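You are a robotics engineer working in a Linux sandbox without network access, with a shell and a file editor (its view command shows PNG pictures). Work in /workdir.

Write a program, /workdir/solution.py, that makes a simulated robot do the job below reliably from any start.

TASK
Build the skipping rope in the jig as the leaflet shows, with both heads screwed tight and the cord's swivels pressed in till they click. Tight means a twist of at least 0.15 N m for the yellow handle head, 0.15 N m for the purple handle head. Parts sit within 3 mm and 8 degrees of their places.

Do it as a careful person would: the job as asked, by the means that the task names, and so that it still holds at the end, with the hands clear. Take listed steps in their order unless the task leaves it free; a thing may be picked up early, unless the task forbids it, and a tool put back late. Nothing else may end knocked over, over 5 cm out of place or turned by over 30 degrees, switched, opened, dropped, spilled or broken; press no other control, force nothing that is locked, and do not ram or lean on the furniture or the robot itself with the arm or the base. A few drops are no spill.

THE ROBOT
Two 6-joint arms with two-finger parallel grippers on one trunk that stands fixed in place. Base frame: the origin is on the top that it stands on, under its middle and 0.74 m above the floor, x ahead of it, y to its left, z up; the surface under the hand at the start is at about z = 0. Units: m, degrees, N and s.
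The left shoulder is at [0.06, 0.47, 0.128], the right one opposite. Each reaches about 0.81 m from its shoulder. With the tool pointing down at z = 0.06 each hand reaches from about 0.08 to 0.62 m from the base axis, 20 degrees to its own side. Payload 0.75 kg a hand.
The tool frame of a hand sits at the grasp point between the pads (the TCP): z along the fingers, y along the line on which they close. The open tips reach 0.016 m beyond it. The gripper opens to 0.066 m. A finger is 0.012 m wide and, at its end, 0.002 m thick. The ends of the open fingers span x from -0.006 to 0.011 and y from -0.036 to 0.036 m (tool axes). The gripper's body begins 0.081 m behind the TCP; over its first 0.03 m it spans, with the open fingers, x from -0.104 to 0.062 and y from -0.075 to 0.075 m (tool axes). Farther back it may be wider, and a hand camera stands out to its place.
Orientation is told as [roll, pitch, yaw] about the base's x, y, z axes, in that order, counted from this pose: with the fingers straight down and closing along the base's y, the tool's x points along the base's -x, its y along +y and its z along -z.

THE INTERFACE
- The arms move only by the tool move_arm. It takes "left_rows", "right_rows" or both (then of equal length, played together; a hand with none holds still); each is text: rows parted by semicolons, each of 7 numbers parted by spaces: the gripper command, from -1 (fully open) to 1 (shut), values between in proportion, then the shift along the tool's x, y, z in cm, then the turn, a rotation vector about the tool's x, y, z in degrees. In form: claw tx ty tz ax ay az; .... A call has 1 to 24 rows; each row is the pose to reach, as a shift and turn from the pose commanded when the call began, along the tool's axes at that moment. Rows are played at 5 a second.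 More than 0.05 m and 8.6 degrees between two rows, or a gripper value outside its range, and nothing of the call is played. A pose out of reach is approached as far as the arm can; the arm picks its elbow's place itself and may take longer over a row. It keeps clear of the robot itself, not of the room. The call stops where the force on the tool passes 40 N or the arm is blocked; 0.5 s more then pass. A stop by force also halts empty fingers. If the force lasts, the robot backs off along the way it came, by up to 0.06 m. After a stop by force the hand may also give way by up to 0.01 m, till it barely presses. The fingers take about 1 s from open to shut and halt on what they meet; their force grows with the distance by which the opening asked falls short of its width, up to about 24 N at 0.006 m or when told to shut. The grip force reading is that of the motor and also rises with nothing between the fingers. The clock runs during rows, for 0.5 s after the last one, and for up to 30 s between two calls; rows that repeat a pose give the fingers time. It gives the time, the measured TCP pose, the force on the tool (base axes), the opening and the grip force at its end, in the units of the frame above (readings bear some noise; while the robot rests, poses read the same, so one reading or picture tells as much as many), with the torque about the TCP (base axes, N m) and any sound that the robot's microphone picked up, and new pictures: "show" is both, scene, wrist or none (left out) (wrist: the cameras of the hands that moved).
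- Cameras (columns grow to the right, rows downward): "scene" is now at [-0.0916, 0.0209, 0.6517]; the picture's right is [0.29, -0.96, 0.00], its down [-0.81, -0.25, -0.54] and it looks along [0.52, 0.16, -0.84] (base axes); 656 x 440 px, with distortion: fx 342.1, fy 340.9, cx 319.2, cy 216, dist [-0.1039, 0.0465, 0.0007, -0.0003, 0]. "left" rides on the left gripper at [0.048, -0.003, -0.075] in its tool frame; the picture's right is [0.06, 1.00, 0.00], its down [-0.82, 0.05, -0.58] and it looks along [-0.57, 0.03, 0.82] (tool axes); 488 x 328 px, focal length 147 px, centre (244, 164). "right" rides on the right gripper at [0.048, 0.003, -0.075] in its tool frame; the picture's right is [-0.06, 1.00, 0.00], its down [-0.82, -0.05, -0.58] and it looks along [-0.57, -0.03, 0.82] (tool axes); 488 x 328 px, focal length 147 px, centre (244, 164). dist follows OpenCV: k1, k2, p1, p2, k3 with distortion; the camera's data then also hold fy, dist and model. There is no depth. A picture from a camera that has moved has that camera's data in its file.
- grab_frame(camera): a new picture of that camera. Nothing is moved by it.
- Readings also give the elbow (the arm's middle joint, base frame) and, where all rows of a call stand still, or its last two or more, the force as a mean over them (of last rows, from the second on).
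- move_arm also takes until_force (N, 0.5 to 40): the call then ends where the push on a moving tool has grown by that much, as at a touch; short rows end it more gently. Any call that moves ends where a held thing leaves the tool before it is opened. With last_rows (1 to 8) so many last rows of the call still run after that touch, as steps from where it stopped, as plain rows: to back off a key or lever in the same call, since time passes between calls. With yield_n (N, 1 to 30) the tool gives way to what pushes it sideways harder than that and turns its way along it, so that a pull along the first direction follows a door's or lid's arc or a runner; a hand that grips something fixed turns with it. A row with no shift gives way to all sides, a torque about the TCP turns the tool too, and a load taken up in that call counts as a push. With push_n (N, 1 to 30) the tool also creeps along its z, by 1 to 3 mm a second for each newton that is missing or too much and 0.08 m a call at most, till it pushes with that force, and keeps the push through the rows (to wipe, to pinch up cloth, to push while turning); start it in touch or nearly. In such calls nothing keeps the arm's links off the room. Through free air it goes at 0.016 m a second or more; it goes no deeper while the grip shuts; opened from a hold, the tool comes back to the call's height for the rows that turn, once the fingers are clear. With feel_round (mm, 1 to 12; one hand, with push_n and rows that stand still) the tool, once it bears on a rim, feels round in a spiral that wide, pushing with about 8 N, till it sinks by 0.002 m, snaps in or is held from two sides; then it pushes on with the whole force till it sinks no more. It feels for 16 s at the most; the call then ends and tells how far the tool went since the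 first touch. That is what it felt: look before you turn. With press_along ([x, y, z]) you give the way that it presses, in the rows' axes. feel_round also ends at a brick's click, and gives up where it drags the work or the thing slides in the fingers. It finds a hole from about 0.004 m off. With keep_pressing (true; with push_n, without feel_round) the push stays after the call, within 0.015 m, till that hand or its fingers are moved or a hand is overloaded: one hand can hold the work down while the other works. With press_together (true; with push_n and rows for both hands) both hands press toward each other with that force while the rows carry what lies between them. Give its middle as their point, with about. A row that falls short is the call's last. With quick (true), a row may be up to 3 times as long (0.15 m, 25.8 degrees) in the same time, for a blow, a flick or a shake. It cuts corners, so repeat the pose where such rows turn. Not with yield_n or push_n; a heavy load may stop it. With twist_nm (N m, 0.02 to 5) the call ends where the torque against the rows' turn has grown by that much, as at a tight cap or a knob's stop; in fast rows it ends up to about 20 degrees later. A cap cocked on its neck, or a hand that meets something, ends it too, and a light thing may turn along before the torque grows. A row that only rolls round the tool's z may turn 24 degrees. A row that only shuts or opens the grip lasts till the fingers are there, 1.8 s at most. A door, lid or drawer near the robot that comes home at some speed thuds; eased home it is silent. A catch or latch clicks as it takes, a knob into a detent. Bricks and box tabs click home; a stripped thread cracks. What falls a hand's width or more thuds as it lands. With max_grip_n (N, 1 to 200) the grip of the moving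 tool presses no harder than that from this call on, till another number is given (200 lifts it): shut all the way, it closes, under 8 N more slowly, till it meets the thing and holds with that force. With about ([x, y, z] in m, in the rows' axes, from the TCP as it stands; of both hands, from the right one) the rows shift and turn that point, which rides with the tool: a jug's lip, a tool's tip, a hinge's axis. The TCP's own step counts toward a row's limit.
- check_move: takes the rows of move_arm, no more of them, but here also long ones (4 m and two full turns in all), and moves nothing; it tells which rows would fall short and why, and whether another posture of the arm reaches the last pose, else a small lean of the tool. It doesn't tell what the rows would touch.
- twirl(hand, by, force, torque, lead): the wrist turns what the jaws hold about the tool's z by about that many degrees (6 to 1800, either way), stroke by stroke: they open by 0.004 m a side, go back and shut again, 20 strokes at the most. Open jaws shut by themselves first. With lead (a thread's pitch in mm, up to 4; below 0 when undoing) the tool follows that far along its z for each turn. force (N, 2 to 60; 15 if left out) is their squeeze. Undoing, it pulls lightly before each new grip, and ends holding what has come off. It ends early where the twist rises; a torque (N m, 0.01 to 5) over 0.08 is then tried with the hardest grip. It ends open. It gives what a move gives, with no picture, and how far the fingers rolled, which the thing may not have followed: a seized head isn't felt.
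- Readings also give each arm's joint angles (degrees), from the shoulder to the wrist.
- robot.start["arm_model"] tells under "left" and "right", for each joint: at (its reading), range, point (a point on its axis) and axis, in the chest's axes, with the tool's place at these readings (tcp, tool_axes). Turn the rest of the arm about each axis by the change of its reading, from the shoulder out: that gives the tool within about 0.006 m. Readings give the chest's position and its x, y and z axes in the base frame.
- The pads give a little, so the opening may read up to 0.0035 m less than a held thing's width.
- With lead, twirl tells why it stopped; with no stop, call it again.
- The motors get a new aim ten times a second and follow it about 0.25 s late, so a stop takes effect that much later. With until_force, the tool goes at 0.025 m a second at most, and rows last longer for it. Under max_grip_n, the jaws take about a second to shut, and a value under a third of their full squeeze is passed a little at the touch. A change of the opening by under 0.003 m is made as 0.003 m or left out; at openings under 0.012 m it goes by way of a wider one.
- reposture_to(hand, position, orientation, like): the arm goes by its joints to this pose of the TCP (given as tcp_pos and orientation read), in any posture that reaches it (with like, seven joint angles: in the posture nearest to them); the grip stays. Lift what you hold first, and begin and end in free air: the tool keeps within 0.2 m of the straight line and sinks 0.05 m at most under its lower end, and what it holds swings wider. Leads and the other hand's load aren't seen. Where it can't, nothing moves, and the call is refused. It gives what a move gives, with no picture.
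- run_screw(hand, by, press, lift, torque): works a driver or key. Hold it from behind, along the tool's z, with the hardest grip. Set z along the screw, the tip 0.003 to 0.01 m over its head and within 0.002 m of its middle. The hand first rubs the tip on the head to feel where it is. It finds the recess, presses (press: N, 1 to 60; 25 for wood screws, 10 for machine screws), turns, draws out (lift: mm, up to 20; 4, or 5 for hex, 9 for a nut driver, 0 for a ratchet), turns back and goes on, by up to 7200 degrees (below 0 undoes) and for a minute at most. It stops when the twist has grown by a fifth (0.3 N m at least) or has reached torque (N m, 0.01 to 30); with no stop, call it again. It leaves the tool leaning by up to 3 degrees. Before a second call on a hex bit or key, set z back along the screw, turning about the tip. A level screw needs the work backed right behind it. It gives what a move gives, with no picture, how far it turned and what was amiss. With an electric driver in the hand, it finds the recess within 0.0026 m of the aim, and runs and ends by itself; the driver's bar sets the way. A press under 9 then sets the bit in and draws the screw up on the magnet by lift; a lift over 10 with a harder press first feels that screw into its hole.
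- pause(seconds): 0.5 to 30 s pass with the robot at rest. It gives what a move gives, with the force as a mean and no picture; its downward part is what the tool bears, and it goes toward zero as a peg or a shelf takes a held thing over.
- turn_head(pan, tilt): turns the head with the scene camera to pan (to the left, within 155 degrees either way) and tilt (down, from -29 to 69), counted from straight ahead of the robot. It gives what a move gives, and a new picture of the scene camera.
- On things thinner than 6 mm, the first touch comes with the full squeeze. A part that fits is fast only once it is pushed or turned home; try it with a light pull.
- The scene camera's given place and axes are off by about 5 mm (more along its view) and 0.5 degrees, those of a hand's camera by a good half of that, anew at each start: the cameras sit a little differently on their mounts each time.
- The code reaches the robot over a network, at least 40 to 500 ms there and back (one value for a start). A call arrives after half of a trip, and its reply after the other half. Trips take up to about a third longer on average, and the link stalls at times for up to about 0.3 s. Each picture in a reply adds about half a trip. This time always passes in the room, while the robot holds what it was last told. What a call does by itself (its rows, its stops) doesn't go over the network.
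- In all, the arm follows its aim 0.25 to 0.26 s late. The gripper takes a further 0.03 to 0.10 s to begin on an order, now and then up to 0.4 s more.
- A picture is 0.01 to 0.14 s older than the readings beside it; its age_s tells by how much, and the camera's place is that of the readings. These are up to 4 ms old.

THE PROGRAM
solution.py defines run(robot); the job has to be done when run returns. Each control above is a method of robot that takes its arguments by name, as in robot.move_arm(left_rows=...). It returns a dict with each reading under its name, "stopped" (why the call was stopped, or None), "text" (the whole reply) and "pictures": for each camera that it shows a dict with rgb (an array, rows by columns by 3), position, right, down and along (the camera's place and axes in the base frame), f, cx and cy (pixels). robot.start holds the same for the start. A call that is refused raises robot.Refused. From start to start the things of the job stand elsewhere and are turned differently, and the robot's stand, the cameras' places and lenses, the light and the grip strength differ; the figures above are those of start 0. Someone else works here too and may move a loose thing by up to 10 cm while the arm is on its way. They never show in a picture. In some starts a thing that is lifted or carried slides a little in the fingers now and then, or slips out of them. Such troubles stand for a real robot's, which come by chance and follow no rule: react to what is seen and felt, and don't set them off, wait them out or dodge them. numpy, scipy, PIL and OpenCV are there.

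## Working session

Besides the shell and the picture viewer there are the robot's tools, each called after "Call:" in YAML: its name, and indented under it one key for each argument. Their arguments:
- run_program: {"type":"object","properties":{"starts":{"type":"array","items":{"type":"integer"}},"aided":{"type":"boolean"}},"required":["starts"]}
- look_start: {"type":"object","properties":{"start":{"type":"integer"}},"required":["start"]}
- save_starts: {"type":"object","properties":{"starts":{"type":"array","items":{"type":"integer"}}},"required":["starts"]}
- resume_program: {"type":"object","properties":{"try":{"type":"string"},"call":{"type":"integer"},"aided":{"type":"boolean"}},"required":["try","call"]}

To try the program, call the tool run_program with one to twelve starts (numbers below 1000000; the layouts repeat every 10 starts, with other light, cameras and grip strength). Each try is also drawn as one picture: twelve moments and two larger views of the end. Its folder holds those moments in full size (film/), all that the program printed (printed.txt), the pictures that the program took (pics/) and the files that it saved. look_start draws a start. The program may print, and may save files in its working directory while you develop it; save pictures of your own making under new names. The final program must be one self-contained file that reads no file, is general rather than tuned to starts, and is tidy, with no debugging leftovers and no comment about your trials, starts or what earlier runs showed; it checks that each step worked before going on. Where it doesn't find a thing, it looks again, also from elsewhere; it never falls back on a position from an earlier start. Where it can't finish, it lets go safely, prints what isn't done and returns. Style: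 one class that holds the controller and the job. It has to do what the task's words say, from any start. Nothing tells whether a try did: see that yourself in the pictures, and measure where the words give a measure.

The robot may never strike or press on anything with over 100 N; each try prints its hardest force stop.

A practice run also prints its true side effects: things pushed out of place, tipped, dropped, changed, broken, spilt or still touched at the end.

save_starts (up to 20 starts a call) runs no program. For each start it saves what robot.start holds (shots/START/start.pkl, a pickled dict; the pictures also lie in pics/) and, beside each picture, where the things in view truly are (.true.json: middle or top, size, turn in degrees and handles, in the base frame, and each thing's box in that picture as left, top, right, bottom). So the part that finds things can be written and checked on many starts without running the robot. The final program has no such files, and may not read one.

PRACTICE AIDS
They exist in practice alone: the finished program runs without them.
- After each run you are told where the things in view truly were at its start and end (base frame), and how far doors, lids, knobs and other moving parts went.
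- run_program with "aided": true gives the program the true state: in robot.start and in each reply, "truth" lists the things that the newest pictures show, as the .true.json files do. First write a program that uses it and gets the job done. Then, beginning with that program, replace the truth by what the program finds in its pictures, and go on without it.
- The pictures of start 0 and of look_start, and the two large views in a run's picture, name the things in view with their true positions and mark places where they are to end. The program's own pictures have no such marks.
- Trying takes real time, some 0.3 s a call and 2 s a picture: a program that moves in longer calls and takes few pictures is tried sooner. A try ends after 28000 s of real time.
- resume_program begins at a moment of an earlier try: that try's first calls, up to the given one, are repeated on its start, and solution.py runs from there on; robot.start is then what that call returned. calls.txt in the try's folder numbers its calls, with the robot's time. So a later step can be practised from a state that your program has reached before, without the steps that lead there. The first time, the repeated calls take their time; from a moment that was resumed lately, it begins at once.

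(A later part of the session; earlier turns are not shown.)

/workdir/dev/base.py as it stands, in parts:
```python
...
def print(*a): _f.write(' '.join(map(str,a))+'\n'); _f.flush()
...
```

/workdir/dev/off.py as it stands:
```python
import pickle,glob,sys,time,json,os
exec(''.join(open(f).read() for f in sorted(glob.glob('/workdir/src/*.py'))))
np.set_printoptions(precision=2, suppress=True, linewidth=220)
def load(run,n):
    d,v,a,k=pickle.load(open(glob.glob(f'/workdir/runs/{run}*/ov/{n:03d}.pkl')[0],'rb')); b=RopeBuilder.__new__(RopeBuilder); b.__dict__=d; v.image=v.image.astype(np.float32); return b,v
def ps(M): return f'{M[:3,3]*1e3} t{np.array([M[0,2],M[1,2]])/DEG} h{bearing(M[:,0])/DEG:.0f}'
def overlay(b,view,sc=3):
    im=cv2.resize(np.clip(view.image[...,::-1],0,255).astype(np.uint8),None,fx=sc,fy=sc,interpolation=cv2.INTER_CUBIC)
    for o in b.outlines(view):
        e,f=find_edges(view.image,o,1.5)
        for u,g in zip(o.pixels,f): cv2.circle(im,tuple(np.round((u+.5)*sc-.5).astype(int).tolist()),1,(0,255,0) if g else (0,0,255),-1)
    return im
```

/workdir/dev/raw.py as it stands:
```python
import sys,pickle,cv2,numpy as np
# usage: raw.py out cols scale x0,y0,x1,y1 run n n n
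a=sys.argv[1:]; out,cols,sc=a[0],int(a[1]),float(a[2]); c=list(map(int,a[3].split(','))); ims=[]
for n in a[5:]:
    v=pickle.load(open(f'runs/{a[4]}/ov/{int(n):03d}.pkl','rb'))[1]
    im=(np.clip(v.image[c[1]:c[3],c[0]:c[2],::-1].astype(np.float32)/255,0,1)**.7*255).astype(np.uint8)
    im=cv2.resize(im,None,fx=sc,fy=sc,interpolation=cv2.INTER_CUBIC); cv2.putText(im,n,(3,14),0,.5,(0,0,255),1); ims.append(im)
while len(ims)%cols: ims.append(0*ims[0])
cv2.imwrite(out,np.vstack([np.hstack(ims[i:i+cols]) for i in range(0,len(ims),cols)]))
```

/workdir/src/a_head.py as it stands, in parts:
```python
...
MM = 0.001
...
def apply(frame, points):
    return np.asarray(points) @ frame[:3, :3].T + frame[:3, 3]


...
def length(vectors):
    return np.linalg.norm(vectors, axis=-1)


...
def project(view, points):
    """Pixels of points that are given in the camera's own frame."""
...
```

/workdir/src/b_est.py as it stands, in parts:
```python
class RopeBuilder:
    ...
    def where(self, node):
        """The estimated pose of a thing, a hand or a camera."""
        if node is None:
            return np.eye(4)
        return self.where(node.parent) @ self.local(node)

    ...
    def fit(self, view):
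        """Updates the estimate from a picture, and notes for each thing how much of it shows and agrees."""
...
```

```bash
cd /workdir && awk '/STEP.*white counter/{f=1} /MARK done 927/{f=0} f' runs/021_start30/out.txt | cut -c1-110; python3 - <<'E'
exec(open('/workdir/dev/off.py').read())
for r in ('021_start30','021_start31'):
    b,v=load(r,10); print(b.left.pivots[0],b.right.pivots[0])
E
python3 dev/raw.py v/a.png 4 3 174,20,314,200 021_start30 34 52 57 61
```

```text
STEP 860 white counter on yellow core
look 867 left
display False [446.9 358.5 0. ] t[0. 0.] h0
TRUE skip counter [0.462, 0.349, 0.017] yaw -67.0 tilt 0 [0.0, 0.034]
look 870 left
display True [446.9 358.8 0. ] t[0. 0.] h-66
TRUE skip counter [0.462, 0.349, 0.017] yaw -67.0 tilt 0 [0.0, 0.034]
look 875 left
display True [446.4 359.5 0. ] t[0. 0.] h-66
TRUE skip counter [0.462, 0.349, 0.017] yaw -67.0 tilt 0 [0.0, 0.034]
settle 5 calls err [-0.5 -0.7 -0.6] [ 0.1 0.4 -0.3]
look 885 left HELD 0.9 [-4.7 0.1 19.6] t[23.3 0.6] h21
look 899 left
display True [305.9 426.8 0. ] t[0. 0.] h150
TRUE skip counter [0.323, 0.419, 0.017] yaw 137.0 tilt 0 [0.0, 0.034]
settle 2 calls err [-0.8 -0.6 -0.4] [-0.3 0.4 0.5]
look 906 left prin:0.4 HELD 0.8 [ 1.4 0.5 20.7] t[-0.4 -0.3] h-69
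look 911 left HELD 0.9 [ 1.6 0.4 20.8] t[-0.4 -0.2] h-69
display True [324.9 194.3 157.3] t[0. 0.4] h-89
TRUE skip counter [0.338, 0.186, 0.174] yaw -102.0 tilt 0 [0.157, 0.191]
look 912 right HELD 0.9 [ 1.5 0.4 20.9] t[-0.4 -0.2] h-69
settle 1 calls err [ 0.5 -0.3 -1.1] [-0. -0.1 0.2]
look 915 left HELD 0.9 [ 1.6 0.3 20.8] t[-0.4 -0.1] h-69
display True [324.9 196.1 148.7] t[-0. 0.1] h-89
TRUE skip counter [0.338, 0.188, 0.166] yaw -102.0 tilt 0 [0.149, 0.183]
hovering white counter [0.1 0.6 4.5] at [324.9 196.1 148.7]
TRUE yellow handle core [0.338, 0.188, 0.076] 0.0 0 [0.008, 0.145]
TRUE skip counter [0.338, 0.188, 0.166] -102.0 0 [0.149, 0.183]
dip 9.5 sunk 11.0 in 9 [-0.8 0.9 0.9]
look 927 left
seen 927 white counter 0.74 1.0 [-0.1 -0.3 92.2] t[0. 0.] h-90
TRUE skip counter [0.338, 0.187, 0.117] yaw -102.0 tilt 0 [0.1, 0.134]
[0.06 0.47 0.08] [ 0.06 -0.47  0.08]
[0.06 0.47 0.08] [ 0.06 -0.47  0.08]
```

View /workdir/v/a.png

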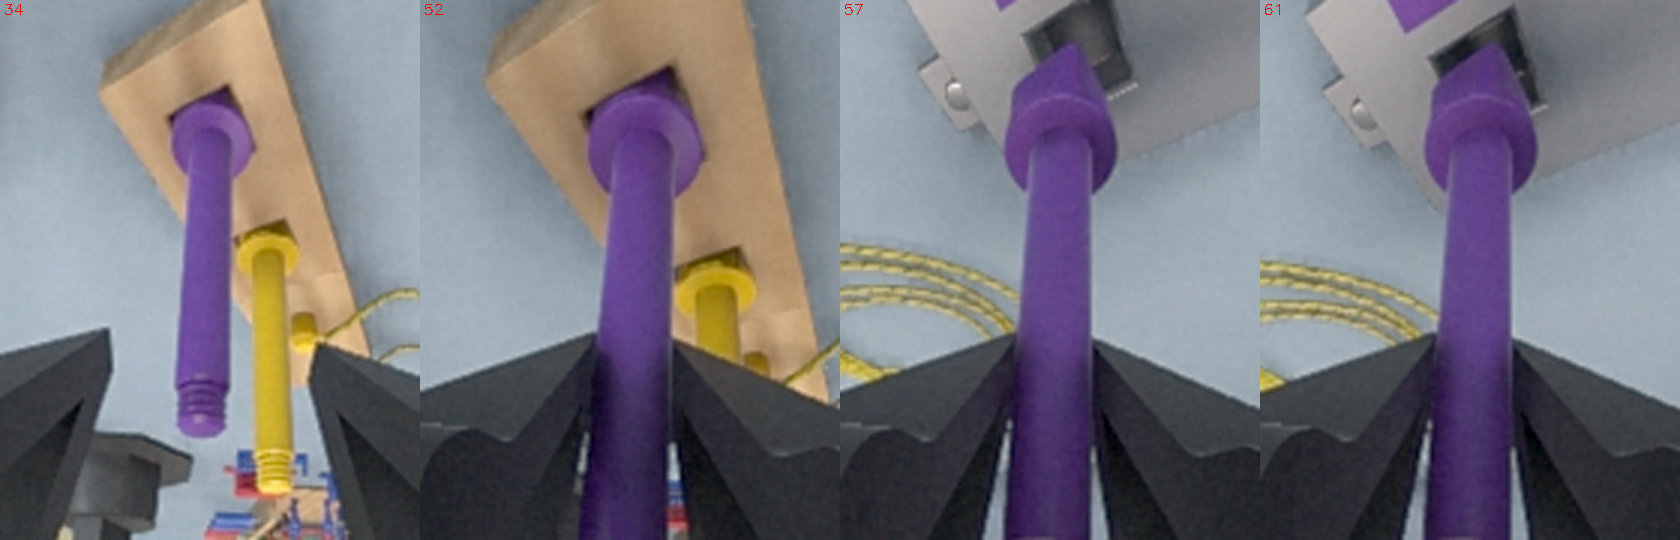

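```bash
cd /workdir && awk '/STEP 1175/{f=1} f' runs/021_start30/out.txt | cut -c1-170 | head -42; awk '$1>=1186 && $1<=1194 || $1>=1208 && $1<=1213' runs/021_start30/rc.txt | cut -c1-140;  awk '/STEP 138/{f=1} /STEP 199/{f=0} f' runs/021_start36/out.txt | cut -c1-170 | head -22; python3 dev/raw.py v/a.png 4 3 174,60,314,240 021_start30 899 906 915 927
```

```text
STEP 1175 purple head on purple core
look 1184 left
settle 1 calls err [-0.9 0.5 -0.3] [-0.3 0.3 0.4]
look 1190 left HELD 0.8 [ 3.3 0.3 23. ] t[-0.4 0.2] h-30
> 1192 1339.8 move_arm left {} [0.3909, 0.2871, 0.1223] F[-0.3, -0.8, -2.9] M[-0.03, -0.02, 0.0] w0.0 g15.1 ['stopped in row 12 (left hand): the held thing left the tool;
SETBACK 1192 the left hand stopped: stopped in row 12 (left hand): the held thing left the tool; the commanded pose is now the measured one ['screw_head', 'enter', 'trave
look 1196 left wcou:0.5
missing ['purple head'] finds [('purple head', [386.0, 325.0], 0)] 1
look 1196 left wcou:0.5
look 1203 left
settle 1 calls err [-0.9 0.2 -0.9] [ 0.1 0. -0.3]
look 1209 left HELD 0.9 [-1.8 0.4 21.7] t[0. 0.5] h160
> 1212 1365.7 move_arm left {} [0.3684, 0.2241, 0.2101] F[-1.4, -1.0, 0.2] M[-0.01, -0.03, 0.0] w0.0 g14.5 ['heard: thud', 'stopped in row 13 (left hand): the held thing 
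SETBACK 1212 the left hand stopped: stopped in row 13 (left hand): the held thing left the tool; the commanded pose is now the measured one ['screw_head', 'enter', 'trave
look 1216 left
missing ['purple head'] finds [] 0
look 1219 scene
missing ['purple head'] finds [('purple head', [438.0, 416.0], 0)] 1
look 1219 scene
look 1226 left phea:0.3
missing ['purple head'] finds [('purple head', [453.0, 416.0], 90)] 1
look 1226 left
look 1231 left
settle 5 calls err [ 0. 0.1 -0.7] [ 0.6 0.1 -0.6]
look 1241 left HELD 0.8 [15.2 0.1 21.1] t[-43.5 0.2] h163
> 1245 1422.7 move_arm left {} [0.2962, 0.5413, 0.0608] F[1.7, 1.1, -1.3] M[-0.02, -0.03, 0.0] w0.0305 g21.6 ['left hand out of reach, approached as far as the arm can: r
SETBACK 1245 the left hand stopped: out of reach ['screw_head', 'fetch', 'put_down', 'travel', 'route', 'follow', 'play', 'play']
SETBACK 1247 the left hand cannot reach [0.3 0.1 0.2] ['screw_head', 'enter', 'travel', 'route']
SETBACK 1248 the left hand cannot reach [0.3 0.1 0.2] ['screw_head', 'enter', 'travel', 'route']
> 1250 1438.7 move_arm left {} [0.2944, 0.5405, 0.0594] F[0.4, -0.1, 0.7] M[-0.01, 0.04, 0.02] w0.0305 g21.0 ['left hand out of reach, approached as far as the arm can: r
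left [0.29, 0.15, -0.14, -3.15, -2.69, 0.03, -25.69, 2.08, -0.7, -0.66, 1.5, 2.41, 0.1, -0.06, -0.01] sd [0.17, 0.03, 0.04, 0.03, 0.03, 0.04, 1.26, 1.37, 0.16, 0.05, 0.04
right [0.11, -0.29, 0.19, 1.56, -0.34, -1.32, -5.68, 3.3, 0.73, -0.35, 2.28, 3.61, -0.2, -0.2, 0.2] sd [0.2, 0.37, 0.37, 0.09, 0.16, 0.14, 2.71, 2.2, 0.84, 0.12, 0.12, 0.
1187 1332.2 move_arm left {} [0.454, 0.4695, 0.0265] F[0.3, 1.2, 0.1] M[-0.02, 0.08, 0.0] w0.0458 g0.0 
1188 1333.3 move_arm left {} [0.4527, 0.4698, 0.0243] F[-0.8, -0.4, 0.3] M[0.04, -0.05, 0.04] w0.0458 g0.0 
1189 1334.9 move_arm left {'max_grip_n': 200} [0.4527, 0.4699, 0.0241] F[1.3, 0.2, 1.9] M[0.0, 0.05, -0.02] w0.0311 g21.4 
1191 1336.8 move_arm left {} [0.4497, 0.4696, 0.0438] F[0.8, 0.5, -1.5] M[-0.03, -0.07, -0.01] w0.0311 g21.0 
1192 1339.8 move_arm left {} [0.3909, 0.2871, 0.1223] F[-0.3, -0.8, -2.9] M[-0.03, -0.02, 0.0] w0.0 g15.1 ['stopped in row 12 (left hand): t
1193 1342.4 pause left {'seconds': 2} [0.3904, 0.2874, 0.1228] F[-1.4, 0.3, -0.1] M[-0.02, -0.05, 0.0] w0.0 g14.7 
1194 1343.3 move_arm left {'max_grip_n': 200} [0.3897, 0.2872, 0.1231] F[-2.3, 0.9, -0.7] M[-0.05, -0.04, 0.02] w0.0461 g0.1 
1208 1359.1 move_arm left {'max_grip_n': 200} [0.3987, 0.3182, 0.0233] F[0.2, 0.5, -0.4] M[-0.04, -0.05, -0.01] w0.0298 g21.1 
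1210 1361.1 move_arm left {} [0.3966, 0.3186, 0.0438] F[0.2, 0.4, -2.0] M[-0.05, -0.05, 0.05] w0.0298 g21.1 
1211 1362.1 move_arm left {} [0.3959, 0.319, 0.0563] F[-0.4, -0.1, -2.2] M[-0.01, -0.08, 0.0] w0.0298 g20.8 
1212 1365.7 move_arm left {} [0.3684, 0.2241, 0.2101] F[-1.4, -1.0, 0.2] M[-0.01, -0.03, 0.0] w0.0 g14.5 ['heard: thud', 'stopped in row 13 
1213 1368.2 pause left {'seconds': 2} [0.3685, 0.2241, 0.2102] F[-0.2, 0.9, -0.8] M[-0.02, -0.04, 0.03] w0.0 g14.1 
STEP 138 purple ring on yellow core
look 146 left
settle 3 calls err [ 0.4 -0.6 0.1] [-0.2 0.1 0. ]
look 154 left HELD 1.0 [-2.2 0.1 20.3] t[23.3 -0.3] h180
> 158 239.4 move_arm left {} [0.3787, 0.1942, 0.1802] F[1.2, -1.1, -1.2] M[0.03, -0.02, 0.01] w0.0 g8.0 ['stopped in row 6 (left hand): the held thing left the tool; the 
SETBACK 158 the left hand stopped: stopped in row 6 (left hand): the held thing left the tool; the commanded pose is now the measured one ['stack', 'enter', 'travel', 'ro
look 162 left
missing ['purple ring'] finds [('purple ring', [390.0, 200.0], 0)] 1
look 162 left
look 168 left
settle 1 calls err [-1. -0.3 -0.4] [-0.2 0.6 0.1]
look 174 left HELD 0.9 [-4.6 0.1 18.6] t[23.9 -0. ] h-180
look 179 left HELD 0.9 [-4.7 0.2 18.7] t[23.9 0.1] h-180
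look 180 right HELD 0.8 [-4.5 0.2 18.4] t[23.9 0.2] h-180
settle 2 calls err [ 0. -0.1 0.6] [0. 0.1 0.3]
look 184 left HELD 0.9 [-4.6 0.2 18.5] t[23.9 0.3] h-180
hovering purple ring [-0.7 -0.3 6.2] at [337.4 192.5 150.7]
TRUE yellow handle core [0.338, 0.188, 0.076] -90.0 0 [0.008, 0.145]
TRUE purple foam ring [0.337, 0.188, 0.16] -99.0 0 [0.151, 0.169]
dip 11.2 sunk 12.2 in 11 [-1.6 1.4 -0.4]
look 198 left ycor:0.5 prin:0.2
look 199 right
```

View /workdir/v/a.png

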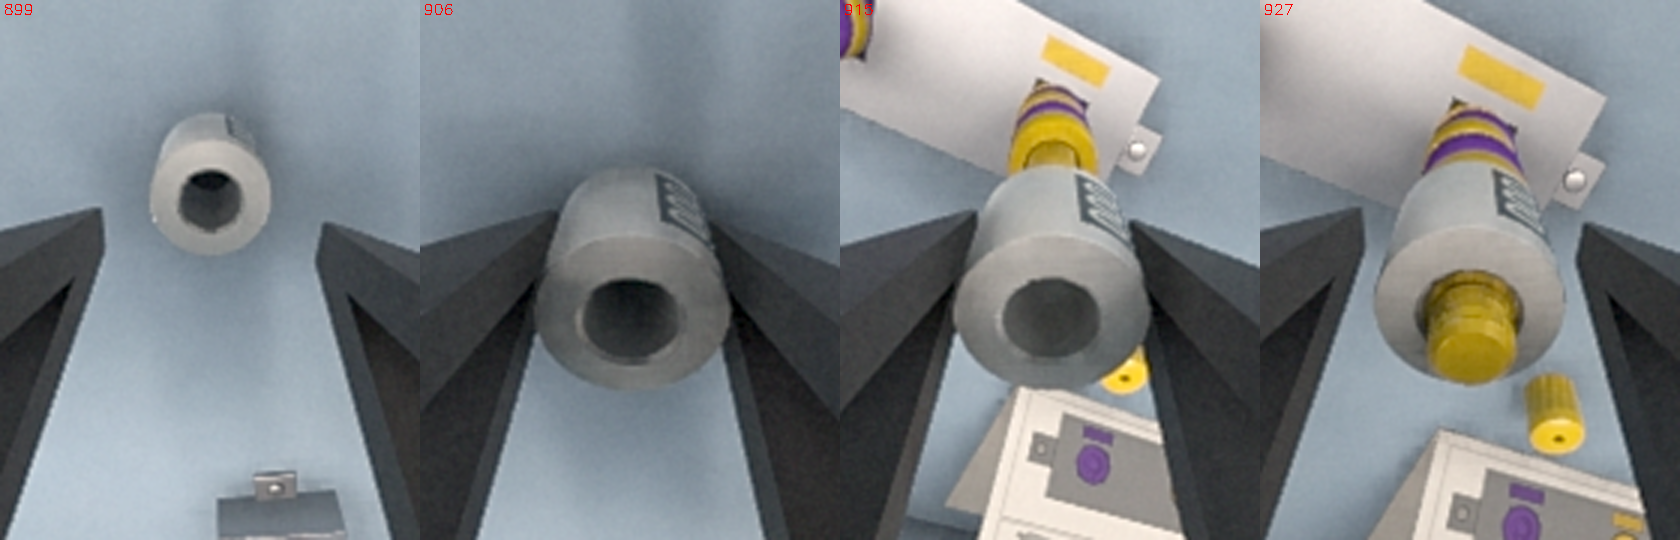

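```bash
cd /workdir && python3 - <<'E'
exec(open('/workdir/dev/off.py').read())
ims=[]
def crop(run,n,col):
    b,v=load(run,n); b.fit(v); t=b.swivels[col]; M=np.linalg.inv(b.where(v.camera))@b.where(t)
    c=project(v,apply(M,[0,0,.02])); s=v.focal[0]/length(apply(M,[0,0,.02]))*.03; k=180/s
    A_=np.array([[k,0,180-k*c[0]],[0,k,180-k*c[1]]])
    im=cv2.warpAffine((np.clip(v.image[...,::-1]/255,0,1)**.7*255).astype(np.uint8),A_,(360,360),flags=cv2.INTER_CUBIC)
    for y in (0,8,12,16):
        for z in (10,15,20,25,30):
            p=project(v,apply(M,np.array([0,y,z])*MM)); cv2.circle(im,tuple(np.int32(A_@[*p,1]).tolist()),1,(0,0,255),-1)
    ims.append(im[::-1,::-1].copy())
import re
for run in ('020_start23','021_start32','021_start35'):
    L=open(f'runs/{run}/out.txt').read(); L=L[L.index('purple swivel on'):]
    l=[int(x) for x in re.findall(r'look (\d+) left',L)]; r=[int(x) for x in re.findall(r'look (\d+) right',L)]
    crop(run,l[0],'yellow'); crop(run,r[0],'purple'); crop(run,r[-1],'purple')
crop('020_start23',487,'yellow')
cv2.imwrite('v/a.png',np.vstack([np.hstack(ims[:5]),np.hstack(ims[5:])]))
b,v=load('020_start23',487); print(np.degrees(b.left.limits).T)
E
```

```text
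[[-175. -104.    2. -175. -105. -175.]
 [ 175.   70.  178.  175.  126.  175.]]
```

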